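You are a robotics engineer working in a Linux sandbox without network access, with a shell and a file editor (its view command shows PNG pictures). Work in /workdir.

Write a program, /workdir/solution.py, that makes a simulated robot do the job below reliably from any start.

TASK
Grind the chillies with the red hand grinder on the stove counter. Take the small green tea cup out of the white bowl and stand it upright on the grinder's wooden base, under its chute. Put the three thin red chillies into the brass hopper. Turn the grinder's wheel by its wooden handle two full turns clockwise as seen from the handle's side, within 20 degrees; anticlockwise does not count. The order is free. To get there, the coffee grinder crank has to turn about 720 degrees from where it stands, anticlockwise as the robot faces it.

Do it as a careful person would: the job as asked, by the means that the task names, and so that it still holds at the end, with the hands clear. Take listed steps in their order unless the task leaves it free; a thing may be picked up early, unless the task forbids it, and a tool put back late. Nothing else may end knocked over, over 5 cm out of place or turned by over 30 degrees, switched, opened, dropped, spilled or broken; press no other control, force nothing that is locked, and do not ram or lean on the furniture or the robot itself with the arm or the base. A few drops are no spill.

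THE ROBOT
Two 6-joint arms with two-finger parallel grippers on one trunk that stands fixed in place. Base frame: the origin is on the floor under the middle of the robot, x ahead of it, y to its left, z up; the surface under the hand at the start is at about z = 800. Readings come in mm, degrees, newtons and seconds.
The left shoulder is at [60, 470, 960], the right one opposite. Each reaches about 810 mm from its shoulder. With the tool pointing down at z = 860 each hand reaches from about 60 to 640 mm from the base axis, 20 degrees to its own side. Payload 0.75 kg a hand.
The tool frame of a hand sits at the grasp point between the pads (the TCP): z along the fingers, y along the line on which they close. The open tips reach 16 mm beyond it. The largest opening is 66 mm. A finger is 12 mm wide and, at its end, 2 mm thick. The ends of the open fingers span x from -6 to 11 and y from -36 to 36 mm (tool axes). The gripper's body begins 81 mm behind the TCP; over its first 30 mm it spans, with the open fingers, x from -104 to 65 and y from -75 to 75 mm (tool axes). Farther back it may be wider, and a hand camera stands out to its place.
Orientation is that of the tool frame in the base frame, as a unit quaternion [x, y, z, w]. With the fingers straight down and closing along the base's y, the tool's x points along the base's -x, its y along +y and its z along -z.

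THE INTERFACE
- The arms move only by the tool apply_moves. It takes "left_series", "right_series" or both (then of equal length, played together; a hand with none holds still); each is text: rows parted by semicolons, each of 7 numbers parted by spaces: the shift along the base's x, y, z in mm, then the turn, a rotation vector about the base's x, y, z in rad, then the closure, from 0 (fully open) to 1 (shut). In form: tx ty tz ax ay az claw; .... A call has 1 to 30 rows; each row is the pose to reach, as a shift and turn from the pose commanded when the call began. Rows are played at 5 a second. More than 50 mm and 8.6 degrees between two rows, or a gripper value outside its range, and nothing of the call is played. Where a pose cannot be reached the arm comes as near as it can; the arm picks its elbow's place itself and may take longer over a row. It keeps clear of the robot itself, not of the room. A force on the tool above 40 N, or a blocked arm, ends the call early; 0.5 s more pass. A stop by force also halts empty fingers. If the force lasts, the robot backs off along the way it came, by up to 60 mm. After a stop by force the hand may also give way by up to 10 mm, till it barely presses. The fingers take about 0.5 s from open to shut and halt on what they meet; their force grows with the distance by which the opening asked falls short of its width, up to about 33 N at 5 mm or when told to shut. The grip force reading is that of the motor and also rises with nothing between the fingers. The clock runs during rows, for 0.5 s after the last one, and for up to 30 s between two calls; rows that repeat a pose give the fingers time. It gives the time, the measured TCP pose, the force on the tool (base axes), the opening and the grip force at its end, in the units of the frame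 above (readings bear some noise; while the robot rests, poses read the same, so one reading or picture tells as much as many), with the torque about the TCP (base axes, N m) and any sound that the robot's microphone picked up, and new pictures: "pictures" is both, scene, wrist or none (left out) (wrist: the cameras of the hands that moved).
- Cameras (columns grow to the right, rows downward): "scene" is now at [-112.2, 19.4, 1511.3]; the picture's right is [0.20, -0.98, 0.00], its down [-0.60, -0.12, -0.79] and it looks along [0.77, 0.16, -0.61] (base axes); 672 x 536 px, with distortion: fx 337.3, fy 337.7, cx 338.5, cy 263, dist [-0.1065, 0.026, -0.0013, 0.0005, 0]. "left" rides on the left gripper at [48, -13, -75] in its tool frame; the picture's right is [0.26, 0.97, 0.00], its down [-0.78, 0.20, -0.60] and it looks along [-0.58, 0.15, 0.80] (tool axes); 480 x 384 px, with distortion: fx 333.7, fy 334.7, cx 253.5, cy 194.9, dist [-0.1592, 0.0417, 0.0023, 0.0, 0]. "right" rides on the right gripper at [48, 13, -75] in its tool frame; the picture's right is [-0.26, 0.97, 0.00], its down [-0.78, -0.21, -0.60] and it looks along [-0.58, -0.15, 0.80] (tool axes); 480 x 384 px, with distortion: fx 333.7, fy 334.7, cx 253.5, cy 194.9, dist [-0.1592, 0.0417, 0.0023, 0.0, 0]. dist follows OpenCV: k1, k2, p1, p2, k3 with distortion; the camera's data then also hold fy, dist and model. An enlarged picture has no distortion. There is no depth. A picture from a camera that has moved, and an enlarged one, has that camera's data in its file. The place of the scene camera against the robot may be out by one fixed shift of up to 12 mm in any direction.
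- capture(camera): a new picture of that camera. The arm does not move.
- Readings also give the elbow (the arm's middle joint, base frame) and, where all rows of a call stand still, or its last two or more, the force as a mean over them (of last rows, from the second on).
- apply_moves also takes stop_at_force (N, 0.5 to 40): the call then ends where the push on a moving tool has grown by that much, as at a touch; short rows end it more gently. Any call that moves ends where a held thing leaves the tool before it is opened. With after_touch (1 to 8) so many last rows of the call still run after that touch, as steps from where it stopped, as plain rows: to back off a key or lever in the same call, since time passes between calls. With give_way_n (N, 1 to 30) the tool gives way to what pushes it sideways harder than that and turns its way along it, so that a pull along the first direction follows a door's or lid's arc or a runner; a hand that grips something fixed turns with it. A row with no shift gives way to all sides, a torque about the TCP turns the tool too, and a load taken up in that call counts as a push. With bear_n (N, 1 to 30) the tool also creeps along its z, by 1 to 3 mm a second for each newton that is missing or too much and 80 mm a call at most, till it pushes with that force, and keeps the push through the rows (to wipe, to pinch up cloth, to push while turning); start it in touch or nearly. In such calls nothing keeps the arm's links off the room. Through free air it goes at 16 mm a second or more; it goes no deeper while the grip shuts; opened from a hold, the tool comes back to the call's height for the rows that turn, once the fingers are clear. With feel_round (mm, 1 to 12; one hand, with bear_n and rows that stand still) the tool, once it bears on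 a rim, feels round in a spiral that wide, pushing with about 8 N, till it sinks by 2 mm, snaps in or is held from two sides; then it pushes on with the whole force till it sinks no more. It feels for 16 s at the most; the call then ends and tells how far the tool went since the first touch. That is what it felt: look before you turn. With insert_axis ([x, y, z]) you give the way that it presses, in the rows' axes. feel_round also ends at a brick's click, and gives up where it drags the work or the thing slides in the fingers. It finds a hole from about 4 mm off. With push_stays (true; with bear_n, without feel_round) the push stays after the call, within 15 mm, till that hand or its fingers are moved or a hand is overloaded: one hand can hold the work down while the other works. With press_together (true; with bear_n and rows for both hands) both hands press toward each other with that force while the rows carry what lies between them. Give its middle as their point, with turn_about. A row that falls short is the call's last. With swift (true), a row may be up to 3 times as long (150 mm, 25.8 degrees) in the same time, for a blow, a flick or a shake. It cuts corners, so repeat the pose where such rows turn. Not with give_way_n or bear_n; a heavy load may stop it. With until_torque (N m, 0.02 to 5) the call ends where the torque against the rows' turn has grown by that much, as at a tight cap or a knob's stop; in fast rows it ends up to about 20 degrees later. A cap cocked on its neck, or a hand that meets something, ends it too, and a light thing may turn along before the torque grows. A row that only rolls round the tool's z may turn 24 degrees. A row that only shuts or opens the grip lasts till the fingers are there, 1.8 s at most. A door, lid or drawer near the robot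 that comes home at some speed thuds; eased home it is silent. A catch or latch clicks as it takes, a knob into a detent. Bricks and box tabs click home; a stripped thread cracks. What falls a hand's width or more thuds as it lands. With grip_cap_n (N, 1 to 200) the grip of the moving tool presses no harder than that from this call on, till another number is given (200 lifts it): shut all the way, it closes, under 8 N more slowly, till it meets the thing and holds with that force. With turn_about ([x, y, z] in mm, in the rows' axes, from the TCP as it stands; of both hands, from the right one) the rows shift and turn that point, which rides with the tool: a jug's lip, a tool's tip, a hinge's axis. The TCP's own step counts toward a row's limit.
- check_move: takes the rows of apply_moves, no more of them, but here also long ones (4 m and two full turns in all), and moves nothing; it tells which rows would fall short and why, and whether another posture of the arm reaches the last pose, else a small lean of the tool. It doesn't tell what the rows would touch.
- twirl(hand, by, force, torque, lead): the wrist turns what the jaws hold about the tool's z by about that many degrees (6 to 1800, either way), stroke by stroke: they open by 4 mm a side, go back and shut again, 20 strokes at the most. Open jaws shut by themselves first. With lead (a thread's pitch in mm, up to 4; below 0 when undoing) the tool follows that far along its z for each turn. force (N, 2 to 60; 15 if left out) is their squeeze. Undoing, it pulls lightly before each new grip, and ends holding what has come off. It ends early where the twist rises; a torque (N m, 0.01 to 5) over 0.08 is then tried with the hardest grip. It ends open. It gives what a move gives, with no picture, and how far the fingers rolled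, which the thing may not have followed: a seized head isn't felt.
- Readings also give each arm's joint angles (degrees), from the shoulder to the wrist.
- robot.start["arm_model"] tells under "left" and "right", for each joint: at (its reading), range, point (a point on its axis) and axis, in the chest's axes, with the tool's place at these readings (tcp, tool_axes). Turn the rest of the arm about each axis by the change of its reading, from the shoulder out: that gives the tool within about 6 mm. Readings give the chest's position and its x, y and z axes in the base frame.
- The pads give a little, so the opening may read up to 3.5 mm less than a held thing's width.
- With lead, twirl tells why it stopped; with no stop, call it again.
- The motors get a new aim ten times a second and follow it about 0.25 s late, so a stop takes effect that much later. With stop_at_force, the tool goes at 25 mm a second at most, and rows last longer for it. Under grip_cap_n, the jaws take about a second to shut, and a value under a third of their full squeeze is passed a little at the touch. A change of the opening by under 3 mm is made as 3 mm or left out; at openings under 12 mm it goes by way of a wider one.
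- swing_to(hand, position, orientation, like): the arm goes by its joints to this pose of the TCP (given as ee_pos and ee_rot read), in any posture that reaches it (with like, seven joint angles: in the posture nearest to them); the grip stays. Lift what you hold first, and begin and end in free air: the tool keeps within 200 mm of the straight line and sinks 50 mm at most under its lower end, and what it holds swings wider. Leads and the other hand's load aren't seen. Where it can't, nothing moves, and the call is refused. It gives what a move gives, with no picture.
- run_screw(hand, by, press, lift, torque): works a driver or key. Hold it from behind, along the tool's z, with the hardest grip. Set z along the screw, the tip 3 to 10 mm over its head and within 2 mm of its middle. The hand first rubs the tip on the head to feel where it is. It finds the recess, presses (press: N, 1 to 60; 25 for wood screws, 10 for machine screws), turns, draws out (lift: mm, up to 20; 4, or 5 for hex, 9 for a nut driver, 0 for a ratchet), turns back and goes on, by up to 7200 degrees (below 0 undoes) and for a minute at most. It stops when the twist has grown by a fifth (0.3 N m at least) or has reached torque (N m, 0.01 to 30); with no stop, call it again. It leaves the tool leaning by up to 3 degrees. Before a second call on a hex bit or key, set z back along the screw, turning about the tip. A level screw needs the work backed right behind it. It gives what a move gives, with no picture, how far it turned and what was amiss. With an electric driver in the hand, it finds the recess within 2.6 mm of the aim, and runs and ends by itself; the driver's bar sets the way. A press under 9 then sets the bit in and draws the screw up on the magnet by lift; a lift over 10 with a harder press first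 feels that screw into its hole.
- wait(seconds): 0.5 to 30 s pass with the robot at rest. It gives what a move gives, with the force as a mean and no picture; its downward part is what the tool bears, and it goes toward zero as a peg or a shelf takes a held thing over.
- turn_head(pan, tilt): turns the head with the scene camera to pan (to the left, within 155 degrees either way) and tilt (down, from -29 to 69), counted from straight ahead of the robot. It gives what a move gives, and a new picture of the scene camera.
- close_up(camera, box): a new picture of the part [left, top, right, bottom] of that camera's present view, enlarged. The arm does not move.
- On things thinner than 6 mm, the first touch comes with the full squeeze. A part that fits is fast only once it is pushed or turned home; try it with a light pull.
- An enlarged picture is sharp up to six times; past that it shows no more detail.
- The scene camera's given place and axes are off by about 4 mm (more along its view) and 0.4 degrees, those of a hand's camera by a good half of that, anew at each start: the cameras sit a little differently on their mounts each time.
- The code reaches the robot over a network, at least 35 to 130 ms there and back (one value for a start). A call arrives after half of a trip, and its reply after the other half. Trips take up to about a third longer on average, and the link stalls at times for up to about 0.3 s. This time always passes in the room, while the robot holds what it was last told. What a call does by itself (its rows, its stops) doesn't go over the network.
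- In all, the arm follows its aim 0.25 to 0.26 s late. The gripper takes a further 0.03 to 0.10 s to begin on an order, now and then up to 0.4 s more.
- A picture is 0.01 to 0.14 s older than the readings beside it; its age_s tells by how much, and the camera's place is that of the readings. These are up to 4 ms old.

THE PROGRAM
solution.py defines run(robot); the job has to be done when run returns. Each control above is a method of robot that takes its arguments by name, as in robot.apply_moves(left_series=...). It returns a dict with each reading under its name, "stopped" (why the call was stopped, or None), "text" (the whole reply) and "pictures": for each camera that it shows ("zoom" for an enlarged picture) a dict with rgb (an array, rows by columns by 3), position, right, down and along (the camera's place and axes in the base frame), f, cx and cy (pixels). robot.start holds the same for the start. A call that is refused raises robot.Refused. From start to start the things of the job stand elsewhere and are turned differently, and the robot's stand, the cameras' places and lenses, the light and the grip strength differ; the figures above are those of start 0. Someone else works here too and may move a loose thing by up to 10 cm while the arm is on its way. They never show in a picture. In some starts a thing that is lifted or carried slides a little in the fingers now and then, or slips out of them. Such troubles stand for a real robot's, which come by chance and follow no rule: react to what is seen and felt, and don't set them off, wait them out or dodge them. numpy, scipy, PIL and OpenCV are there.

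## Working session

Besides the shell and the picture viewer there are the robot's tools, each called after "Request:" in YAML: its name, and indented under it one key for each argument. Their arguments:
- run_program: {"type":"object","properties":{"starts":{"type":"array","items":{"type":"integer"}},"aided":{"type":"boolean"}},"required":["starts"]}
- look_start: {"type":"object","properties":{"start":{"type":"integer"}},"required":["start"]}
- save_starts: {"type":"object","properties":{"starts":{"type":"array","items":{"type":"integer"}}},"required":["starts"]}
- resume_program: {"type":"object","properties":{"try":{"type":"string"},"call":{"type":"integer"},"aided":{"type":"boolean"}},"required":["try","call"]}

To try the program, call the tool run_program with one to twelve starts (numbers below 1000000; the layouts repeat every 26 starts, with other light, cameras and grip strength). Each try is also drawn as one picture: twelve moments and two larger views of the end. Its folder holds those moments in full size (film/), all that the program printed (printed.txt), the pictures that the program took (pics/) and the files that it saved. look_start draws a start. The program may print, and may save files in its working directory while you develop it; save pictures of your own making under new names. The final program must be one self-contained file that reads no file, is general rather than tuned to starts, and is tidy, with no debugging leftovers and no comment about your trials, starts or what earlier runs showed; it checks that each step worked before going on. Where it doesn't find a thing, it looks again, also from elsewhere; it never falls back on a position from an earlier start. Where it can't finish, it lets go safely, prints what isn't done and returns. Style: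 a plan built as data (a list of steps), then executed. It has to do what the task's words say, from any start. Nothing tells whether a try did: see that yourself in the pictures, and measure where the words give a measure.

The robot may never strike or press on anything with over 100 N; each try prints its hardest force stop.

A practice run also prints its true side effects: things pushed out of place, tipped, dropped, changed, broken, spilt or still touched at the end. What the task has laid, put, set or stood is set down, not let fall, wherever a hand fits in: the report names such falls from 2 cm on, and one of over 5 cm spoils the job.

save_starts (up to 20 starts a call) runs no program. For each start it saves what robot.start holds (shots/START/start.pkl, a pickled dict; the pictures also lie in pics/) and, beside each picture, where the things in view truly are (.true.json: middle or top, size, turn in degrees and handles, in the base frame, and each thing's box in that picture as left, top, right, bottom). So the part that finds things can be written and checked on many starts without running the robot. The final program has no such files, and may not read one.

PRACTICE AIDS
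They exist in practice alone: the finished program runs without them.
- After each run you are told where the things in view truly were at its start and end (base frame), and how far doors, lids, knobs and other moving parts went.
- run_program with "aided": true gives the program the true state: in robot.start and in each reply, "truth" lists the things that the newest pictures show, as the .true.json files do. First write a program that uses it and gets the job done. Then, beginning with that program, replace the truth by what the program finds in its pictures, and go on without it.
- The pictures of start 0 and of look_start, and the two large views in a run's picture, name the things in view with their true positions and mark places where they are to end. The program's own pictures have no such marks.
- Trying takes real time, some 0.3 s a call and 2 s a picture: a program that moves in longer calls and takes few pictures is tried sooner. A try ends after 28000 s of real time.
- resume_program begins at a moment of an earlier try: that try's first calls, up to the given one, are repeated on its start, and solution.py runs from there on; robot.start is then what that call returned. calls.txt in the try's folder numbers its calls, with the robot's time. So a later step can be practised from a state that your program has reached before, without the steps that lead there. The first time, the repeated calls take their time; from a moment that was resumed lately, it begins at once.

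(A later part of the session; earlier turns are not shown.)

```bash
cd /workdir && cat dev/f_world.py
```

```text
# ---------------------------------------------------------------- what is in the way

def hand_balls(hand, width):
    """Balls (x, y, z, radius in tool axes) that cover the fingers, and those that cover the rest of the hand."""
    fingers = [(x, side * (width / 2 + y), z, r) for side in (1, -1) for xs, y, z, r in (
        ((-1, 7), 1.2, 14.5, 1.6), ((-2.5, 8), 3.5, 6, 3.2), ((-5, 8), 6.5, -6, 5.2), ((-8, 10), 10.5, -20, 7.5),
        ((-12, 13), 14, -35, 10), ((-15, 16), 16, -51, 12), ((-9, 10), 16, -66, 12)) for x in xs]
    lens = 14 if hand == "right" else -14
    body = [(x, y, -85, 15) for x in (-8, 9) for y in (-64, -43, -21, 0, 21, 43, 64)]
    body += [(-25, y, -90, 14) for y in (-28, 0, 28)] + [(17, y, -90, 11) for y in (-28, 0, 28)]
    body += [(-18, 0, -114, 26), (0, 0, -114, 27), (0, 0, -152, 35), (0, 0, -195, 38), (-50, 0, -123, 15)]
    body += [(x, y, z, 17) for x, z in ((-93, -112), (-74, -121)) for y in (-10, 10)]
    body += [(52, lens, -81, 13), (33, lens, -86, 8)]
    return np.array(fingers, float), np.array(body, float)


def arm_balls(links):
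    """Balls along the forearm and the upper arm's end, as centres and radii."""
    _, _, elbow, wrist, fore = links
    own = np.array([(-10, 0, -35), (-12, 0, -78), (0, 0, -125), (0, 0, -170), (0, 0, -215), (0, 0, -258), (0, 0, -300)])
    return wrist[..., None, :] + own @ np.swapaxes(fore, -1, -2), np.array([42.0, 44, 33, 30, 30, 36, 48])


def placed(balls, tcp, tool):
    return tcp[..., None, :] + balls[:, :3] @ np.swapaxes(tool, -1, -2)


def body_balls(arm, q):
    """The whole arm at these joint angles, as centres and radii."""
    links = arm.links(q)
    hand = np.vstack(hand_balls(arm.hand, arm.width))
    fore, radii = arm_balls(links)
    upper = np.linspace(arm.shoulder - 100 * UP, arm.shoulder, 3), np.linspace(arm.shoulder, links[2], 9)
    return (np.vstack([placed(hand, *links[:2]), fore, *upper]), np.r_[hand[:, 3], radii, [85] * 3, [50] * 9])


def ball_shadow(view, centres, radii):
    """Which pixels of a view these balls cover."""
    mask = np.zeros(view.rgb.shape[:2], np.uint8)
    for pixel, radius, depth in zip(view.project(centres), radii, (centres - view.position) @ view.axes[2]):
        if depth > 2 * radius:
            cv2.circle(mask, tuple(map(int, pixel)), int(radius * view.focal[0] / depth), 1, -1)
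    return mask


def arm_shadow(view, arms):
    """Which pixels of a view the arms cover; a hand's camera sees only its own fingers."""
    if view.arm:
        fingers = hand_balls(view.arm.hand, view.arm.width)[0]
        halves = (ball_shadow(view, placed(half, *view.arm.pose(view.arm.q)), half[:, 3] + 2)
                  for half in np.split(fingers, 2))
        return np.max([filled(half, pixels_of(half)) for half in halves], axis=0)
    centres, radii = (np.concatenate(v) for v in zip(*(body_balls(arm, arm.q) for arm in arms)))
    return ball_shadow(view, centres, 1.15 * radii + 10)


def filled(mask, pixels):
    """The mask, with the convex hull of these pixels drawn into it."""
    if len(pixels) > 2:
        cv2.fillConvexPoly(mask, cv2.convexHull(np.int32(pixels))[:, 0], 1)
    return mask


def hull_shadow(view, points):
    """Which pixels of a view the convex hull of these points covers."""
    ahead = (points - view.position) @ view.axes[2] > 15
    return filled(np.zeros(view.rgb.shape[:2], np.uint8), view.project(points[ahead]))


def covers(view, mask, spots):
    """Which spots lie behind a view's mask."""
    return view.touches(mask, view.project(spots))


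def grinder_shadow(view, grinder, margin=4.0, board=True):
    """Which pixels of a view the grinder covers, its wheel counted as spoked."""
    mask = np.zeros(view.rgb.shape[:2], np.uint8)

    def cover(points):
        points = grinder.world(points)
        filled(mask, view.project(points[(points - view.position) @ view.axes[2] > 15]))

    def rod(a, b, radius):
        cover(np.vstack([ring(end, radius + margin, 8, axis) for end in (a, b) for axis in range(3)]))

    outline = grinder.BODY + [grinder.THROAT, grinder.RIM]
    for pair in zip(outline, outline[1:]):
        cover(np.vstack([ring(grinder.COLUMN + UP * z, r + margin, 24) for r, z in pair]))
    if board:
        cover(np.array(grid([-1, 1], [-1, 1], [0, 1])).T * (grinder.BASE + margin / 2))
    rim = ring(grinder.HUB, grinder.CRANK, 24, axis=0)
    for a, b in zip(rim, np.roll(rim, 1, 0)):
        rod(a, b, 7.5)
    for a, b in zip(grinder.CHUTE, grinder.CHUTE[1:]):
        rod(a, b, 13.5)
    rod(grinder.COLUMN + UP * grinder.HUB[2], grinder.HUB, 14)
    for angle in range(0, 360, 12) if grinder.angle is None else [grinder.angle]:
        rod(grinder.crank(angle, 66), grinder.crank(angle, 120), 11.5)
        for spoke in [0] if grinder.angle is None else range(0, 360, 72):
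            rod(grinder.HUB, grinder.crank(angle + spoke, grinder.HUB[0]), 6 if spoke else 10)
    return mask


class Clutter:
    """Distance to whatever else stands on the counter.

    All that is not bare stone counts as a block, the higher the farther it lies from bare stone.
    The back of the counter counts as full of tall things wherever it has not been seen."""

    CELL, LEVELS, TALL = 4, np.arange(0, 420, 6.0), 250

    def __init__(self, counter, eye, covered, unseen):
        self.corner = counter.corner
        k = self.CELL
        small = cv2.resize(counter.rgb, None, fx=1 / k, fy=1 / k, interpolation=cv2.INTER_AREA).astype(float) + 2
        rough = ndimage.median_filter(np.abs(counter.grain[::2, ::2]), 11)[::k // 2, ::k // 2]
        unseen = unseen | (ndimage.minimum_filter(counter.known[::k, ::k], 3, mode="constant") == 0)
        seen = ~unseen & ~covered
        stone = ~unseen & (small.max(-1) < 1.6 * small.min(-1)) & (small.min(-1) > 45) & (rough > 0.025)
        grey = stone & seen
        tone = small / np.median(small[grey], axis=0)
        smooth = ndimage.binary_opening(rough < 0.33 * np.median(rough[grey]), iterations=2)
        other = (tone.max(-1) < 0.3) | (tone.max(-1) > 1.7 * tone.min(-1))
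        taken = ndimage.binary_opening(other, iterations=2) | ndimage.binary_dilation(smooth & seen, iterations=3)
        white = tone.min(-1) > 1.55 * ndimage.median_filter(np.where(grey, tone.min(-1), 1), 21)
        self.bare = ndimage.binary_opening(seen & ~taken & ~ndimage.binary_dilation(white), iterations=6)
        spots = level_grid(self.corner + k / 2, seen.shape, k)
        self.find_edge(spots, eye, seen)
        behind = seen & (self.depth(spots) > 60)
        taken = ndimage.binary_closing(np.pad(taken & behind, 4, "edge"), iterations=3)[4:-4, 4:-4]
        dark, stone = (ndimage.binary_opening(mask, iterations=2) for mask in (tone.max(-1) < 0.3, stone))
        taken |= self.squared_off(spots, dark & behind, stone)
        raised = eye + (spots - eye) * (eye[2] - COUNTER) / (eye[2] - COUNTER - 35)
        cells = ((raised[..., :2] - self.corner) / k - 0.5).astype(np.float32)
        taken = cv2.remap(np.uint8(taken), cells[..., 0], cells[..., 1], cv2.INTER_NEAREST, None, cv2.BORDER_REPLICATE)
        self.build(taken > 0, unseen & ~covered & (self.depth(spots) > 260))

    def squared_off(self, spots, dark, stone):
        """The black hob as a full rectangle; a side of it that is hidden is taken to reach somewhat farther."""
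        hob = next(patches(dark, 1200), None)
        if hob is None:
            return False
        depth, along = self.depth(spots), spots[..., :2] @ (self.inward[::-1] * (1, -1))
        front = np.percentile(depth[hob > 0], 0.5)
        left, right = np.percentile(along[(hob > 0) & (depth < front + 130)], [0.3, 99.7])
        beside = along[stone & (depth > front + 15) & (depth < front + 130)]
        left, right = beside[beside < left].max(initial=left - 60), beside[beside > right].min(initial=right + 60)
        return (depth > front) & (along > left) & (along < right)

    def build(self, taken, tall):
        k = self.CELL
        self.height = taken * np.minimum(62 + 0.3 * k * ndimage.distance_transform_edt(taken), 200)
        self.height[tall] = self.TALL
        self.table = np.full(taken.shape + self.LEVELS.shape, 500, np.float32)
        for top in (*range(62, 201, 9), self.TALL):
            if (self.height >= top).any():
                flat = k * (ndimage.distance_transform_edt(self.height < top) - 0.5)
                gap = np.hypot(np.maximum(flat, 0)[..., None], np.maximum(self.LEVELS - top - 4, 0))
                self.table = np.minimum(self.table, gap.astype(np.float32))

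    def find_edge(self, spots, eye, seen):
        """The counter's front edge: the longest straight border of the bare stone that faces the robot."""
        soft = ndimage.gaussian_filter(self.bare.astype(float), 4)
        border = self.bare & ~ndimage.binary_erosion(self.bare) & ndimage.binary_erosion(seen, iterations=2)
        if border.sum() < 40:
            raise Trouble("the counter's edge is not in sight")
        points, facing = spots[border][:, :2], bearing(np.stack(np.gradient(soft)[::-1], -1)[border])
        most = 0
        for heading in np.arange(0, 360, 0.5):
            inward = turn(2, heading)[:2, 0]
            depth = (points[np.abs(wrap(facing - heading)) < 35] - eye[:2]) @ inward
            counts = ndimage.gaussian_filter1d(np.histogram(depth, np.arange(100, 1000, 3.0))[0].astype(float), 1.5)
            if counts.max() > most:
                most, self.inward, self.edge = counts.max(), inward, eye[:2] + (100 + 3 * counts.argmax()) * inward

    def depth(self, points):
        """How far points lie behind the counter's front edge."""
        return (points[..., :2] - self.edge) @ self.inward

    def distance(self, points):
        cell = np.clip(((points[..., :2] - self.corner) / self.CELL).astype(int), 0, self.table.shape[0] - 1)
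        level = np.clip(((points[..., 2] - COUNTER) / 6).astype(int), 0, len(self.LEVELS) - 1)
        return self.table[cell[..., 1], cell[..., 0], level]


class World:
    """All that the arms must keep clear of."""

    BACK = 520.0
    DECK = np.array([175.0, 630.0, 840.0])

    def __init__(self, grinder, clutter, arms):
        self.grinder, self.clutter, self.arms = grinder, clutter, arms
        self.bowl, self.cup, self.jars, self.chillies = None, None, [], []
        self.cup_fell = False
        self.chance = np.random.default_rng(0)

    def place_grinder(self, grinder):
        """Gives the grinder a new place; a cup on its board goes with it."""
        if self.cup and self.grinder.over_board(self.cup.foot):
            self.cup = Cup(grinder.world(self.grinder.local(self.cup.foot)), self.cup.axis)
        self.grinder = grinder

    def supposing(self, grinder):
        """The world as it would be with the grinder elsewhere."""
        world = copy.copy(self)
        world.place_grinder(grinder)
        return world

    def cup_goal(self):
        return Cup(self.grinder.world(Grinder.CUP_SPOT))

    def floor(self, point):
        """The height of what a thing at this place would stand on."""
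        if self.bowl and self.bowl.holds(point):
            return COUNTER + Bowl.FLOOR
        return COUNTER + Grinder.BASE[2] * self.grinder.over_board(point)

    def distance(self, points, without=()):
        """Distance of points to the nearest thing; without names those that may be touched."""
        gaps = [self.clutter.distance(points), self.BACK - self.clutter.depth(points),
                to_block(points[..., 0] - self.DECK[0], np.abs(points[..., 1]) - self.DECK[1],
                         points[..., 2] - self.DECK[2]),
                to_block(norm(points[..., :2] + (190, 0)) - 190, points[..., 2] - 2000)]
        gaps += [to_drum(points, jar, 50, jar[2]) for jar in self.jars]
        if "counter" not in without:
            gaps.append(points[..., 2] - COUNTER)
        if "grinder" not in without:
            gaps.append(self.grinder.distance(points, "handle" not in without))
        if self.bowl and "bowl" not in without:
            gaps.append(self.bowl.distance(points))
        if self.cup and "cup" not in without:
            gaps.append(self.cup.distance(points))
        return np.min(gaps, axis=0)

    def own_room(self, arm, links, hand):
        """How far the hand's body is from its own arm, and the arm from the other one."""
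        _, _, elbow, wrist, _ = links
        rear = hand[..., -7:, :]
        down = (elbow - wrist) / FOREARM
        along = np.clip(((rear - wrist[..., None, :]) * down[..., None, :]).sum(-1), 30, FOREARM)
        gaps = [(norm(rear - wrist[..., None, :] - along[..., None] * down[..., None, :]) - 52).min(-1),
                (to_segment(hand, arm.shoulder - 120 * UP, arm.shoulder + 60 * UP) - 120).min(-1)]
        for other in self.arms:
            if other is not arm:
                tcp, _, other_elbow, other_wrist, _ = other.links(other.rest)
                for a, b, radius in ((tcp, other_wrist, 135), (other_wrist, other_elbow, 80),
                                     (other_elbow, other.shoulder, 90)):
                    gaps.append(to_segment(hand[..., ::3, :], a, b).min(-1) - radius)
        return np.min(gaps, axis=0) + 15

    def clearance(self, arm, q, width, fingers_may=(), load=None, load_may=(), body_may=()):
        """The least distance between the arm at these joint angles and anything else."""
        links = arm.links(q)
        fingers, body = hand_balls(arm.hand, width)
        fore, radii = arm_balls(links)
        hand = placed(body, *links[:2])
        gaps = [(self.distance(placed(fingers, *links[:2]), fingers_may) - fingers[:, 3]).min(-1),
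                (self.distance(hand, body_may) - body[:, 3]).min(-1),
                (self.distance(fore, body_may) - radii).min(-1) - 6, self.own_room(arm, links, hand)]
        if load is not None:
            gaps.append((self.distance(placed(load, *links[:2]), load_may) - load[:, 3]).min(-1))
        return np.min(gaps, axis=0)

    def route(self, arm, goal, width, load=None, steady=False):
        """Joint angles that lead the arm to goal with room to spare.

        A load stays above the counter if it can; steady also keeps it low, and level if it can."""
        ends = np.array([arm.q, goal])
        tcps, tools = arm.pose(ends)
        snug = self.clearance(arm, ends, width, load=load)
        chance, level = self.chance, steady and tools[0][2] @ tools[1][2] > 0.95
        for room, above, count in ((26.0, 40, 300), (16.0, 200, 700), (9.0, 300, 1200)):
            ceiling = tcps[:, 2].max() + above + 150 * (not steady)
            tight = np.minimum(snug, room)
            brink = min(self.clutter.depth(tcps).min() - 8, 45) if load is not None and room > 10 else -np.inf

            def free(q):
                tcp, tool = arm.pose(q)
                away = norm(tcp[:, None] - tcps) + 60 * norm(tool[:, None, :, 0] - tools[:, :, 0])
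                need = np.minimum((tight - 1.5 - 0.15 * np.abs(tight) + 0.16 * away).min(1), room)
                good = (self.clearance(arm, q, width, load=load) > need) & (tcp[:, 2] < ceiling)
                good &= self.clutter.depth(tcp) > brink
                return good & (tool[:, 2] @ tools[0][2] > 0.9) if level and room > 10 else good

            def advance(a, b):
                """How far the straight way from a to b is free."""
                steps = arm.steps([a, b], 12.0)
                blocked = np.flatnonzero(~free(steps))
                return b if not len(blocked) else steps[blocked[0] - 2] if blocked[0] > 2 else a

            if advance(ends[0], goal) is goal:
                return [goal]
            t = np.clip(chance.uniform(-0.3, 1.3, (count, 1)), 0, 1)
            size = chance.uniform(0.2, 1.5, (count, 1))
            tcp = tcps[0] + t * (tcps[1] - tcps[0]) + size * chance.normal((0, 0, 0.3 * above), (90, 90, 60), (count, 3))
            tool = arm.pose(ends[0] + t * (ends[1] - ends[0]))[1]
            if level and room > 10:
                tool = turn(2, bearing(tool[..., 1]) - bearing(tools[0, :, 1]) + chance.normal(0, 25, count)) @ tools[0]
            else:
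                tool = rotmat(size * chance.normal(0, 0.25, (count, 3))) @ tool
            tcp -= tool[:, :, 2] * chance.uniform(0, 70, (count, 1))
            q, spare = (np.concatenate(v) for v in zip(*(arm.solve(tcp, tool, f) for f in set(np.sign(ends[:, 4])))))
            q = q[spare > 1]
            path = join(*ends, chance.permutation(q[free(q)]), advance) if len(q) else None
            if path is not None:
                for _ in range(2):
                    path = shorten([path[0], *arm.steps(path, 45.0)], advance, path)[::-1]
                return path[1:]
        raise Trouble(f"there is no free way for the {arm.hand} arm")


def join(start, goal, aims, advance):
    """Grows a tree of free legs from each end toward the aims until they meet; gives the way, or None."""
    trees = [[[start]], [[goal]]]

    def grow(tree, aim):
        branch = tree[norm((np.array([b[-1] for b in tree]) - aim) * (1.0, 1.0, 0.8, 0.4, 0.5, 0.3)).argmin()]
        tip = advance(branch[-1], aim)
        if tip is not branch[-1]:
            tree.append(branch + [tip])
        return branch + [tip]

    for number, aim in enumerate(aims):
        one = grow(trees[number % 2], aim)
        if one[-1] is not one[-2]:
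            other = grow(trees[1 - number % 2], one[-1])
            if other[-1] is one[-1]:
                return (one + other[-2::-1])[::1 - 2 * (number % 2)]
    return None


def shorten(stations, advance, otherwise):
    """Leaves out the stations of a way that can be skipped."""
    path, here = [stations[0]], 0
    while here < len(stations) - 1:
        ahead = range(len(stations) - 1, here, -1)
        here = next((i for i in ahead if advance(path[-1], stations[i]) is stations[i]), None)
        if here is None:
            return otherwise
        path.append(stations[here])
    return path
```

```bash
cd /workdir && cat dev/g_scene.py
```

```text
# ---------------------------------------------------------------- finding things

class Scene:
    """Keeps the picture of the world up to date from what the cameras show."""

    def __init__(self, robot, arms):
        self.robot, self.arms = robot, arms
        self.wide, self.lift = View(robot.start["pictures"]["scene"]), 0.0
        self.world = self.counter = self.surveyed = None

    # -- pictures of the scene camera

    def placed(self, picture):
        view = View(picture)
        view.position = view.position + self.lift * UP
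        return view

    def whole(self):
        self.wide = self.placed(self.robot.capture(camera="scene")["pictures"]["scene"])
        return self.wide

    def crop(self, pixel, half):
        half = np.minimum(np.array([half, 0.8 * half]), self.wide.size / 2 - 1)
        pixel = np.clip(pixel, half, self.wide.size - 1 - half)
        box = [int(v) for v in (*(pixel - half), *(pixel + half))]
        return self.placed(self.robot.close_up(camera="scene", box=box)["pictures"]["zoom"])

    def zoom(self, point, half):
        """An enlarged picture that reaches so many millimetres to either side of a point."""
        return self.crop(self.wide.project(point), half * self.wide.focal[0] / norm(point - self.wide.position))

    def tiles(self):
        """Enlarged pictures that cover the counter around the grinder."""
        centre = self.world.grinder.origin
        half = 250 * self.wide.focal[0] / norm(centre - self.wide.position)
        return [self.crop(self.wide.project(centre) + half * np.array(at), half)
                for at in zip(*grid([0, -1.85, 1.85], [0.65, -0.75]))]

    def turn_head(self, pan, tilt):
        self.wide = self.placed(self.robot.turn_head(pan=float(pan), tilt=float(tilt))["pictures"]["scene"])

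    def hidden(self, view, board=False):
        return arm_shadow(view, self.arms) | grinder_shadow(view, self.world.grinder, board=board)

    def out_of_sight(self, view, spots):
        """Which spots of the counter, the board or the bowl the view does not show."""
        mask, bowl = self.hidden(view), self.world.bowl
        lost = covers(view, mask, spots[None])[0] | ~view.inside(view.project(spots))
        if bowl:
            inside = covers(view, hull_shadow(view, bowl.hoops()[-24:]), spots[None])[0] & (spots[:, 2] > COUNTER + 10)
            lost |= covers(view, hull_shadow(view, bowl.hoops()), spots[None])[0] & ~inside
        return lost

    # -- the grinder and the counter

    def face_grinder(self):
        """Turns the head to the grinder, looking around for it if need be."""
        grinder = spot_grinder(self.wide)
        for pan in (0, 55, -55, 110, -110):
            if grinder is None:
                self.turn_head(pan, 38)
                grinder = spot_grinder(self.wide)
        if grinder is None:
            raise Trouble("the grinder is nowhere to be seen")
        sight = grinder.origin + 60 * UP - self.wide.position
        self.turn_head(bearing(sight), np.degrees(np.arctan2(-sight[2], norm(sight[:2]))))
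        return grinder

    def survey(self, grinder):
        """Maps the counter around the grinder and all that stands on it."""
        view = self.zoom(grinder.origin + 130 * UP, 240)
        hidden = arm_shadow(view, self.arms)
        grinder, lift, share = fit_grinder(view, hidden, grinder, 10)
        if share < 0.5:
            grinder, lift, share = fit_grinder(view, hidden, spot_grinder(self.whole()) or grinder, 10)
        if share < 0.5:
            raise Trouble("the grinder is not seen well enough")
        self.lift += lift
        for v in (view, self.wide):
            v.position = v.position + lift * UP
        grinder.angle = crank_angle(view, hidden, grinder, 180)
        self.world, self.counter = World(grinder, None, self.arms), CounterMap(grinder.origin)
        views = self.tiles()
        for v in [view] + views:
            self.counter.add(v)
        self.surveyed = self.wide, grinder_shadow(self.wide, grinder), arm_shadow(self.wide, self.arms)
        self.map_clutter()
        self.find_cup(views)
        self.find_chillies(views)

    def map_clutter(self):
        world, (view, things, arms) = self.world, self.surveyed
        spots = level_grid(self.counter.corner + 2, np.array(self.counter.known.shape) // 4, 4)
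        if world.bowl:
            things = things | hull_shadow(view, world.bowl.hoops())
        world.clutter = Clutter(self.counter, view.position, covers(view, things, spots), covers(view, arms, spots))
        world.jars = [top for finder in (red_lids, red_bottles) for top in finder(view, things | arms)
                      if 150 < world.clutter.depth(top) < World.BACK and world.grinder.distance(top - 120 * UP) > 25]

    def fit_near(self, guess):
        view = self.zoom(guess.origin + 130 * UP, 240)
        grinder, _, share = fit_grinder(view, arm_shadow(view, self.arms), guess)
        return share, grinder

    def check_grinder(self, anew=False):
        """Looks whether the grinder is where it was, or seeks it anew; tells whether it has moved."""
        old = self.world.grinder
        share, new = self.fit_near(old)
        guess = spot_grinder(self.whole()) if share < 0.5 or anew else None
        if guess:
            guess.angle = old.angle
            share, new = max((share, new), self.fit_near(guess), key=lambda fit: fit[0])
        moved = share >= 0.5 and (anew or norm(new.origin - old.origin) + 2 * abs(wrap(new.yaw - old.yaw)) > 7)
        if moved:
            self.world.place_grinder(new)
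        return moved

    # -- the cup and the chillies

    def hiding_cup(self, view, spot):
        """Which pixels of a view the arms, the grinder and, for a cup in it, the bowl's near wall cover."""
        bowl, mask = self.world.bowl, arm_shadow(view, self.arms) | grinder_shadow(view, self.world.grinder, 2.0, False)
        if spot is not None and bowl and bowl.holds(spot):
            mouth = cv2.erode(hull_shadow(view, bowl.hoops()[-24:]), np.ones((9, 9), np.uint8))
            mask |= hull_shadow(view, bowl.hoops()) > mouth
        return mask

    def cups_in(self, view):
        """The cups that the green patches of a view may be, each with the quality of its fit."""
        world = self.world
        for patch in patches(cup_colour(view) & ~self.hiding_cup(view, None), 150):
            spot = view.on_level(pixels_of(patch).mean(0), COUNTER + 38)
            size = np.sqrt(patch.sum()) * ((spot - view.position) @ view.axes[2]) / view.focal[0]
            if not 20 < size < 85 or not 0 < world.clutter.depth(spot) < World.BACK:
                continue
            hidden, floor = self.hiding_cup(view, spot), world.floor(spot) if world.bowl else COUNTER + Bowl.FLOOR
            cup, share = cup_fit(view, patch, hidden, Cup([*spot[:2], floor]), np.array([50, 50] + [0.01] * 4))
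            cup, contrast = rim_fit(view, hidden, cup, 12)
            if world.cup_fell and (share < 0.5 or contrast < 0.2):
                ground = world.bowl.ground if world.bowl.holds(spot) else lambda points: floor
                patch = without_reflections(view, patch, hidden)
                middle = view.on_level(pixels_of(patch).mean(0), floor + 28)
                fallen, quality = fallen_fit(view, patch, hidden, middle, ground)
                if quality > 0 and not fallen.upright:
                    yield 0.05 * quality * min(size, 55), fallen, view
                if quality <= 0 or not fallen.upright:
                    continue
            if share > 0.5 and contrast > 0.11:
                yield share * contrast * min(size, 55), cup, view

    def find_cup(self, views):
        """Looks for the cup in these views; tells whether it was there."""
        world = self.world
        found = [fit for view in views for fit in self.cups_in(view)]
        if not found:
            return False
        _, cup, view = max(found, key=lambda fit: fit[0])
        elsewhere = world.cup is None or norm(cup.foot - world.cup.foot) > 20
        if elsewhere and (world.bowl is None or norm(cup.foot - world.bowl.centre) < 135):
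            self.find_bowl(cup, view)
            cup = max(self.cups_in(view), key=lambda fit: fit[0], default=(0, cup))[1]
        world.cup = cup
        return True

    def find_bowl(self, cup, view):
        """Looks for the bowl round a cup that a view shows."""
        world = self.world
        near = view.on_level(view.project(cup.top), COUNTER + Bowl.FLOOR + Cup.HEIGHT)
        near = near if cup.upright else world.bowl.centre + Bowl.HEIGHT * UP
        fits = (fit_bowl(v, near, self.hidden(v)) for v in (self.zoom(near, 150), view))
        first, world.bowl = world.bowl is None, next(filter(None, fits), world.bowl or Bowl(near))
        if first:
            self.map_clutter()

    def glimpse_cup(self, view):
        """Whether the cup may be where it is thought to be, if a view shows too little of it for a full fit."""
        cup, green = self.world.cup, cup_colour(view)
        hidden = self.hiding_cup(view, cup.middle)
        parts = [green[hull_shadow(view, hoops) > hidden] for hoops in (cup.hoops(), cup.hoops()[-36:])]
        if len(parts[0]) > 400 and all(part.sum() <= 0.3 * len(part) for part in parts):
            return False
        fitted, contrast = rim_fit(view, hidden, cup, 10)
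        self.world.cup = fitted if contrast > 0.15 and cup.upright else cup
        return True

    def chillies_in(self, view, pieces=False):
        world = self.world
        return [chilli for chilli in find_chillies(view, self.hidden(view), world.floor, pieces)
                if -10 < world.clutter.depth(chilli.middle) < 420 and norm(chilli.middle - world.grinder.origin) < 700
                and all(norm((chilli.middle - jar)[:2]) > 52 for jar in world.jars)]

    def find_chillies(self, views):
        """Brings the list of chillies up to date for the parts that these views show."""
        world, found = self.world, []
        for view in views:
            found += self.chillies_in(view)
            world.chillies = [old for old in world.chillies if self.out_of_sight(view, ring(old.middle, 24, 8)).any()]
        kept = []
        for chilli in sorted(found + world.chillies, key=lambda c: not c.whole):
            if all(other.distance(chilli.middle) > (4 if chilli.whole else 16) for other in kept):
                kept.append(chilli)
        world.chillies = kept
```

```bash
cd /workdir && cat dev/h_plan.py
```

```text
# ---------------------------------------------------------------- choosing poses

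NEVER = 1e6


def strain(gap, spare, least=3.0):
    """The cost of a pose, from its distance to other things and to the arm's limits."""
    cost = (np.maximum(22 - gap, 0) / 7) ** 2 + (np.maximum(16 - spare, 0) / 9) ** 2
    return np.where((gap > least) & (spare > 1), cost, NEVER)


def rate(world, arm, places, tools, width, least=3.0, **allowed):
    """Joint angles and cost for each way of bending the wrist and each candidate.

    A candidate is one orientation of the tool and a few places that it passes in a row."""
    q, spare = (np.array(v) for v in zip(*(arm.solve(places, tools[:, None], flip) for flip in (1, -1))))
    spare = np.minimum(spare, 2 * (np.abs(q[..., 4]) - 9)).min(-1)
    good = (spare > 1) & (np.abs(np.diff(q, axis=2)).max((2, 3), initial=0) < 60)
    gap = np.full(good.shape, -np.inf)
    if good.any():
        gap[good] = world.clearance(arm, q[good], width, **allowed).min(-1)
    return q, strain(gap, spare, least)


def travel(q, start):
    """A small cost for getting from start to these joint angles."""
    return np.abs(q - start) @ np.array([3, 3, 3, 6, 5, 2]) / 1000


def vantage(world, arm, spots, tilts):
    """The cost and joint angles of the best pose from which the hand's camera sees these spots."""
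    heading, tilt, roll, away = grid(np.arange(0, 360, 30), tilts, np.arange(0, 360, 45), (230, 300))
    axes = pointing(heading, tilt, roll)
    lens = spots.mean(0) - axes[..., 2] * away[:, None]
    tools = axes @ turn(0, 14) @ arm.lens_axes
    q, cost = rate(world, arm, (lens - tools @ arm.lens)[:, None], tools, OPENING, least=24)
    cost = cost + travel(q[:, :, 0], arm.q) + tilt / 100
    for earlier in arm.looked[-4:]:
        cost = cost + 2 * np.exp(-(norm(q[:, :, 0] - earlier) / 70) ** 2)
    for flip, i in np.array(np.unravel_index(np.argsort(cost, axis=None)[:60], cost.shape)).T:
        if cost[flip, i] < NEVER:
            cost[flip, i] += 6 * world.grinder.hides(spots, lens[i], 4.0, 12.0).mean() - 100
    flip, i = np.unravel_index(cost.argmin(), cost.shape)
    return cost[flip, i] + 100, q[flip, i, 0]


def free_spots(world, room):
    """Places on the bare counter with room around them, those between the arms first."""
    x, y = grid(np.arange(-600, 601, 30), np.arange(-600, 601, 30))
    spots = world.grinder.origin + np.c_[x, y, 0 * x]
    gap = world.distance(spots + 12 * UP, ("counter",))
    for chilli in world.chillies:
        gap = np.minimum(gap, chilli.distance(spots))
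    good = (gap > room) & (world.clutter.depth(spots) > 70) & (world.clutter.depth(spots) < 300)
    far = np.max([norm(spots - arm.shoulder) for arm in world.arms], axis=0) - 0.7 * np.minimum(gap, 110)
    return spots[good][np.argsort(far[good])]


def spread_out(spots, count):
    """The first few of these spots that lie apart."""
    chosen = []
    for spot in spots:
        if len(chosen) < count and all(norm(spot - other) > 65 for other in chosen):
            chosen.append(spot)
    return chosen


def whim(misses, count):
    """Small costs by chance, so that a grasp that has missed is not simply repeated."""
    return np.random.default_rng(misses).uniform(0, 3 * min(misses, 4), count)


def cheapest(options):
    return min(options, key=lambda option: option.cost)


class Grasp:
    """The cheapest of some ways to take or to leave a thing: an orientation, and places from afar to the end.

    way holds the numbers that tell how the thing sits in the fingers, and onward where it is to be left."""

    def __init__(self, arm, q, cost, places, tools, ways=()):
        flip, self.number = np.unravel_index(cost.argmin(), cost.shape)
        self.arm, self.q, self.cost = arm, q[flip, self.number], cost[flip, self.number]
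        self.places, self.tool = places[self.number], tools[self.number]
        self.arms, self.way, self.onward = [arm], [numbers[self.number] for numbers in ways], None

    def then(self, onward, cost):
        grasp = copy.copy(self)
        grasp.onward, grasp.cost = onward, self.cost + cost
        return grasp


# -- the cup

HEADINGS = np.arange(0, 360, 10)


def cup_load(cup, tcp, tool):
    """Balls that cover a cup between the fingers, in tool axes."""
    hoops = cup.foot + np.vstack([ring(UP * 36, 21, 8), ring(UP * 9, 13, 6)]) @ cup.axes.T
    return np.c_[(hoops - tcp) @ tool, np.full(len(hoops), 9.0)]


def cup_poses(world, arm, cup, tilt, roll, height, heading):
    """Rates ways that bring the tips of the open fingers to both sides of a cup's rim.

    The places lead in from afar, then up until the cup is free, then a little aside."""
    tools = cup.axes @ pointing(heading, tilt, roll)
    end = cup.foot + np.outer(height, cup.axis) - tools @ np.array([2.5, 0, 7.0])
    above = end + UP * (72.0 if world.bowl and world.bowl.distance(cup.middle) < 45 else 14.0)
    aside = above + 12 * UP + 60 * np.cross(UP, tools[..., 1]) * np.cos(np.radians(roll))[:, None]
    places = np.stack([*(end - back * tools[..., 2] for back in (75, 45, 22, 0)), above, aside], 1)
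    q, cost = rate(world, arm, places, tools, OPENING, -3.0, fingers_may=("cup",), body_may=("cup",))
    return q, cost + travel(q[:, :, 0], arm.q) + (height - 35) / 3, places, tools


def cup_grasp(world, arm, cup, goal, misses):
    """The best grasp by which this arm takes the cup and can leave it as goal is, varied after misses."""
    ways = grid([0, 10, 20, *range(28, 66, 3)], (0, 180), (35, 39, 43), HEADINGS)
    q, cost, places, tools = cup_poses(world, arm, cup, *ways)
    later = cup_poses(world, arm, goal, *ways)[1].reshape(2, -1, len(HEADINGS)).min(-1)
    cost = cost + np.repeat(later, len(HEADINGS), axis=1) + whim(misses, len(tools))
    return Grasp(arm, q, cost, places, tools, ways[:3])


def cup_leave(world, arm, way, goal):
    """The best way to leave a cup that is held like this as goal is."""
    q, cost, places, tools = cup_poses(world, arm, goal, *grid(*way, HEADINGS))
    return Grasp(arm, q, cost + 4 * (np.sign(q[:, :, 0, 4]) != np.sign(arm.q[4])), places, tools).then(goal, 0)


def cup_beds(world, count):
    """The cup as it could stand on free spots of the counter."""
    return [Cup(spot) for spot in spread_out(free_spots(world, 65), count)]


def plan_cup(world, thorough, misses):
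    """The grasp that takes the cup to the grinder, or else to a spot from where it can be taken on."""
    def best(cup, goal):
        return cheapest(cup_grasp(world, arm, cup, goal, misses) for arm in world.arms)

    options = [best(world.cup, world.cup_goal())]
    for bed in cup_beds(world, 6) if thorough and options[0].cost > 28 else []:
        take = best(world.cup, bed)
        if take.cost < NEVER / 2:
            options.append(take.then(bed, 4 + best(bed, world.cup_goal()).cost))
    return cheapest(options)


def plan_righting(world, misses):
    """The way to stroke the upper edge of a lying cup's mouth toward its foot, so that it tips upright."""
    cup, tools = world.cup, pointing(*grid(HEADINGS, np.arange(0, 61, 5), np.arange(0, 360, 30)))
    way, edge = turn(2, bearing(cup.axis))[:, 0], cup.top - Cup.RADIUS * cup.axes[:, 0]
    tips = edge + np.outer([26, 26, -10, -42, -42], way) + np.outer([45, -7, -5, -5, 45], UP)
    places, options = tips - (tools @ TIPS)[:, None], []
    for arm in world.arms:
        q, cost = rate(world, arm, places, tools, 14.0, 0.0, fingers_may=("cup",))
        awkward = 10 * np.maximum(tools[..., 2] @ way, 0) + 6 * np.abs(tools[..., 1] @ way) + whim(misses, len(tools))
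        options.append(Grasp(arm, q, cost + awkward + travel(q[:, :, 0], arm.q), places, tools))
    return cheapest(options)


# -- the chillies

TIPS = np.array([2.5, 0.0, 11.0])


def chilli_load(tilt, roll, hold):
    """Balls along a chilli that was taken so, in tool axes."""
    return np.c_[TIPS + np.outer(np.linspace(-26, 26, 5) - hold, pointing(0, tilt, roll)[0]), np.full(5, 4.0)]


def chilli_poses(world, arm, chilli, tilt, roll, hold, lean, skew, width):
    """Rates ways that bring the finger tips down on both sides of a chilli."""
    tools = turn(2, bearing(chilli.way) + skew) @ turn(0, lean) @ pointing(0, tilt, roll)
    tips, floor = hand_balls(arm.hand, width - 6)[0], chilli.middle[2] - Chilli.RADIUS
    end = chilli.middle + np.outer(hold, chilli.way) - tools @ TIPS
    end[:, 2] = floor + 0.5 - (placed(tips, np.zeros(3), tools)[..., 2] - tips[:, 3]).min(-1)
    places = np.stack([chilli.middle - tools @ np.array([-14.0, 0, 76]), end - 22 * tools[..., 2], end], 1)
    q, cost = rate(world, arm, places + 8 * UP * (floor > COUNTER + 5), tools, width, fingers_may=("counter",))
    for other in world.chillies:
        if other is not chilli:
            cost = cost + np.maximum(6 - other.distance(placed(tips, end, tools)).min(-1), 0)
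    return q, cost + travel(q[:, :, 0], arm.q), places, tools


def chilli_grasp(world, arm, chilli, misses, hopper=None):
    """The best way to take a chilli, varied after misses; with a hopper, one that also lets it be laid in low."""
    tilts, rolls, holds, leans = np.arange(-60, 61, 10), (0, 180), (-18, -9, 0), (0, -10, 10, -20, 20)
    later = [hopper.drop(chilli_load(*way)).cost if hopper else 0 for way in zip(*grid(tilts, rolls, holds))]
    tilt, roll, hold, lean = grid(tilts, rolls, holds, leans)
    awkward = np.repeat(later, len(leans)) + (tilt / 45) ** 2 + (lean / 7) ** 2 + np.abs(hold + 15) / 4
    awkward += whim(misses, len(tilt))
    options = []
    for skew, width, extra in ((0, 32, 0), (0, 22, 2), (25, 32, 4), (-25, 32, 4), (45, 42, 8), (-45, 42, 8)):
        if not options or cheapest(options).cost > extra + 3:
            q, cost, places, tools = chilli_poses(world, arm, chilli, tilt, roll, hold, lean, skew, width)
            options.append(Grasp(arm, q, cost + awkward + extra, places, tools, (tilt, roll, hold, 0 * tilt + width)))
    return cheapest(options)


def chilli_leave(world, arm, way, laid):
    """The way to lay a chilli that is held like this on the counter again."""
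    return Grasp(arm, *chilli_poses(world, arm, laid, *grid(*way[:3], 0), 0, 24.0)).then(laid, 0)


def chilli_beds(world, count):
    """Ways in which a chilli could lie on free spots of the counter."""
    return [Chilli(spot + Chilli.RADIUS * UP, turn(2, heading)[:, 0])
            for spot in spread_out(free_spots(world, 60), count) for heading in range(0, 360, 45)]


def plan_chilli(world, thorough, chilli, misses):
    """The grasp that takes this chilli to the hopper, or else to a spot from where it can be taken on."""
    hoppers = [Hopper(world, arm) for arm in world.arms]

    def best(target):
        return cheapest(chilli_grasp(world, hopper.arm, target, misses, hopper) for hopper in hoppers)

    options = [best(chilli)]
    if thorough and options[0].cost > 24:
        take = cheapest(chilli_grasp(world, arm, chilli, misses) for arm in world.arms)
        for laid in chilli_beds(world, 3) if take.cost + 10 < options[0].cost else []:
            leave = chilli_leave(world, take.arm, take.way, laid)
            if leave.cost < 6:
                options.append(take.then(laid, 8 + leave.cost + best(laid).cost))
    return cheapest(options)


class Hopper:
    """The poses in which an arm's finger tips fit into the hopper."""

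    REST = 217.0

    def __init__(self, world, arm):
        self.arm, self.grinder = arm, world.grinder
        heading, tilt, roll, beyond, height = grid(np.arange(0, 360, 20), np.arange(0, 71, 10), np.arange(0, 360, 30),
                                                   (0, 10, 20), np.arange(232, 282, 7))
        tools = pointing(heading, tilt, roll)
        end = self.grinder.world(Grinder.COLUMN) + np.outer(height, UP) + beyond[:, None] * turn(2, heading)[..., 0]
        places = (end - tools @ TIPS)[:, None] + np.array([45.0, 18, 0])[:, None] * (UP - tools[..., 2])[:, None]
        q, cost = rate(world, arm, places, tools, 20.0, 4.0)
        good = (cost < NEVER).any(0) | (np.arange(len(tools)) == 0)
        self.q, self.cost, self.places, self.tools = q[:, good], cost[:, good], places[good], tools[good]

    def drop(self, load):
        """The best way to lay in a chilli that is held like this."""
        points = self.grinder.local(placed(load, self.places[:, -1], self.tools)) - Grinder.COLUMN
        fall = points[..., 2].mean(1) - self.REST
        fits = (Grinder.SHAPE(points).min(1) > 3) & (norm(points[..., :2]).max(1) < 48) & (fall < 38)
        fits &= points[..., 2].min(1) > self.REST
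        cost = self.cost + (np.maximum(fall - 10, 0) / 7) ** 2 + NEVER * ~fits + travel(self.q[:, :, 0], self.arm.q)
        return Grasp(self.arm, self.q, cost, self.places, self.tools)


# -- the wheel and the grinder

class Strokes:
    """The cheapest run of strokes that turns the crank to an angle, out of all the ways to hold its handle."""

    STEP, OPENING, BACK = 10, 48.0, 45.0

    def __init__(self, world, goal):
        self.grinder = world.grinder
        self.skew, self.side, self.along, self.offset = grid(np.arange(-30, 91, 15), (0, 180), (100, 112),
                                                             np.arange(0, 360, 15))
        ways, angles = np.arange(len(self.skew))[:, None], self.grinder.angle + np.arange(0, 360, self.STEP)
        tcp, tools = self.pose(ways, angles)
        tcp, tools = tcp.reshape(-1, 1, 3), tools.reshape(-1, 3, 3)
        shape, tables = (2, len(ways), len(angles)), []
        allowed = dict(fingers_may=("handle",), body_may=("handle",))
        for arm in world.arms:
            q, hold = rate(world, arm, tcp, tools, 24.0, **allowed)
            good, end = (hold < NEVER).any(0), np.full(hold.shape, NEVER)
            places = tcp[good] - np.array([self.BACK, 20, 0])[:, None] * tools[good, None, :, 2]
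            end[:, good] = rate(world, arm, places, tools[good], self.OPENING, **allowed)[1]
            tables.append((q.reshape(shape + (6,)), hold.reshape(shape), end.reshape(shape)))
        q, hold, end = (np.array(table) for table in zip(*tables))
        self.cost, run = self.chain(q, hold + (3 * np.sin(np.radians(self.offset)) ** 4)[:, None], end, goal)
        self.run = [(world.arms[number], 1 - 2 * flip, *rest) for number, flip, *rest in run]
        self.arms = [arm for arm in world.arms if any(stroke[0] is arm for stroke in self.run)]

    def pose(self, way, angle):
        """The TCP and the tool's axes for a way of holding the handle when the crank is at that angle."""
        grinder = self.grinder
        tool = grinder.axes @ turn(0, 90 - angle + self.offset[way]) @ pointing(180, self.skew[way], self.side[way])
        return grinder.world(grinder.crank(angle, self.along[way])) - tool @ np.array([2.5, 0, 0]), tool

    def chain(self, q, hold, end, goal):
        """The least cost, and its strokes as (arm's number, bend of the wrist, way, first angle, last angle)."""
        start, shape, count = self.grinder.angle, hold.shape[:3], hold.shape[3]
        length = max(1, int(round((goal - start) / self.STEP)))
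        hold, end, q = hold.reshape(-1, count), end.reshape(-1, count), q.reshape(-1, count, 6)
        jump = np.abs(q - np.roll(q, 1, 1)).max(-1) > 30
        best = {0: (0.0, [])}
        for a in range(length):
            worst = hold[:, a % count]
            for b in range(a + 1, min(a + 20, length) + 1) if a in best else []:
                worst = np.maximum(worst, hold[:, b % count] + NEVER * jump[:, b % count])
                cost = best[a][0] + 6 + worst * (1 + (b - a) / 12) + (end[:, a % count] + end[:, b % count]) / 2
                if cost.min() < best.get(b, (NEVER / 3,))[0]:
                    angles = start + a * self.STEP, goal if b == length else start + b * self.STEP
                    best[b] = (cost.min(), best[a][1] + [(*np.unravel_index(cost.argmin(), shape), *angles)])
        return best.get(length, (NEVER, []))


OVERHANG = 25.0


def plan_drag(world, target, misses=0, new=False):
    """The best way to hold the grinder's column while it is slid to target; a new place must have room itself.

    A stretched arm is avoided, as its own friction would use up the force that the sliding needs."""
    home = world.grinder
    shift, twist = target.world(Grinder.COLUMN) - home.world(Grinder.COLUMN), wrap(target.yaw - home.yaw)
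    stages = [home.moved(t * shift, t * twist) for t in np.linspace(0, 1, 5)]
    board = np.array(grid([-1, 0, 1], np.linspace(-1, 1, 5), 1)).T * Grinder.BASE
    outside = np.vstack([board, ring(Grinder.HUB, Grinder.CRANK + 7, 16, 0), ring(Grinder.COLUMN + UP * 271, 58, 8),
                         home.crank(home.angle, np.array([96.0, 127.0]))])
    room = [min(world.distance(stage.world(outside), ("grinder", "counter", "cup")).min(),
                world.clutter.depth(stage.world(board)).min() + 14 + OVERHANG,
                *(chilli.distance(stage.world(board)).min() - 12 for chilli in world.chillies)) for stage in stages]
    blocked = NEVER * (min(room) < min(room[0], 14 if new else room[-1], 14) - 2)
    ways = pointing(*grid(np.arange(0, 360, 15), (60, 70, 80, 90), (0, 180)))
    options = []
    for arm in world.arms:
        rated = []
        for stage in stages:
            tools = stage.axes @ ways
            places = stage.world(Grinder.COLUMN + 88 * UP) + np.array([-75.0, -35, 6])[:, None] * tools[:, None, :, 2]
            rated.append((*rate(world.supposing(stage), arm, places, tools, OPENING), places, tools))
        q, cost, places, tools = zip(*rated)
        cost = np.max(cost, axis=0) + blocked + NEVER * (np.abs(np.diff(q, axis=0)).max((0, 3, 4)) > 45)
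        span = norm(np.array(places)[:, :, -1] - HAND * np.array(tools)[..., 2] - arm.shoulder).max(0)
        cost += (np.maximum(span - 440, 0) / 24) ** 2 + whim(misses, len(ways)) + travel(q[0][:, :, 0], arm.q)
        options.append(Grasp(arm, q[0], cost, places[0], tools[0], [span]))
    return cheapest(options).then(target, 0)


def plan_room(world, planner, cost):
    """A place for the grinder where planner finds a plan that is well below this cost, or None."""
    inward = np.r_[world.clutter.inward, 0]
    moves = sorted(np.array(grid((0, 25, 45, 65, 100, 135, 170), (0, -50, 50, -100, 100))).T, key=norm)
    best, cost = None, 0.8 * min(cost, NEVER / 4)
    for back, side in moves[1:]:
        target = world.grinder.moved(side * np.cross(UP, inward) - back * inward, 0)
        far = np.hypot(back, side)
        total = 0.15 * far + 20 * (far > 48) + 2 * plan_drag(world, target, new=True).cost
        if total < cost - 24:
            total += planner(world.supposing(target), False).cost
            best, cost = (target, total) if total < cost else (best, cost)
    return best
```

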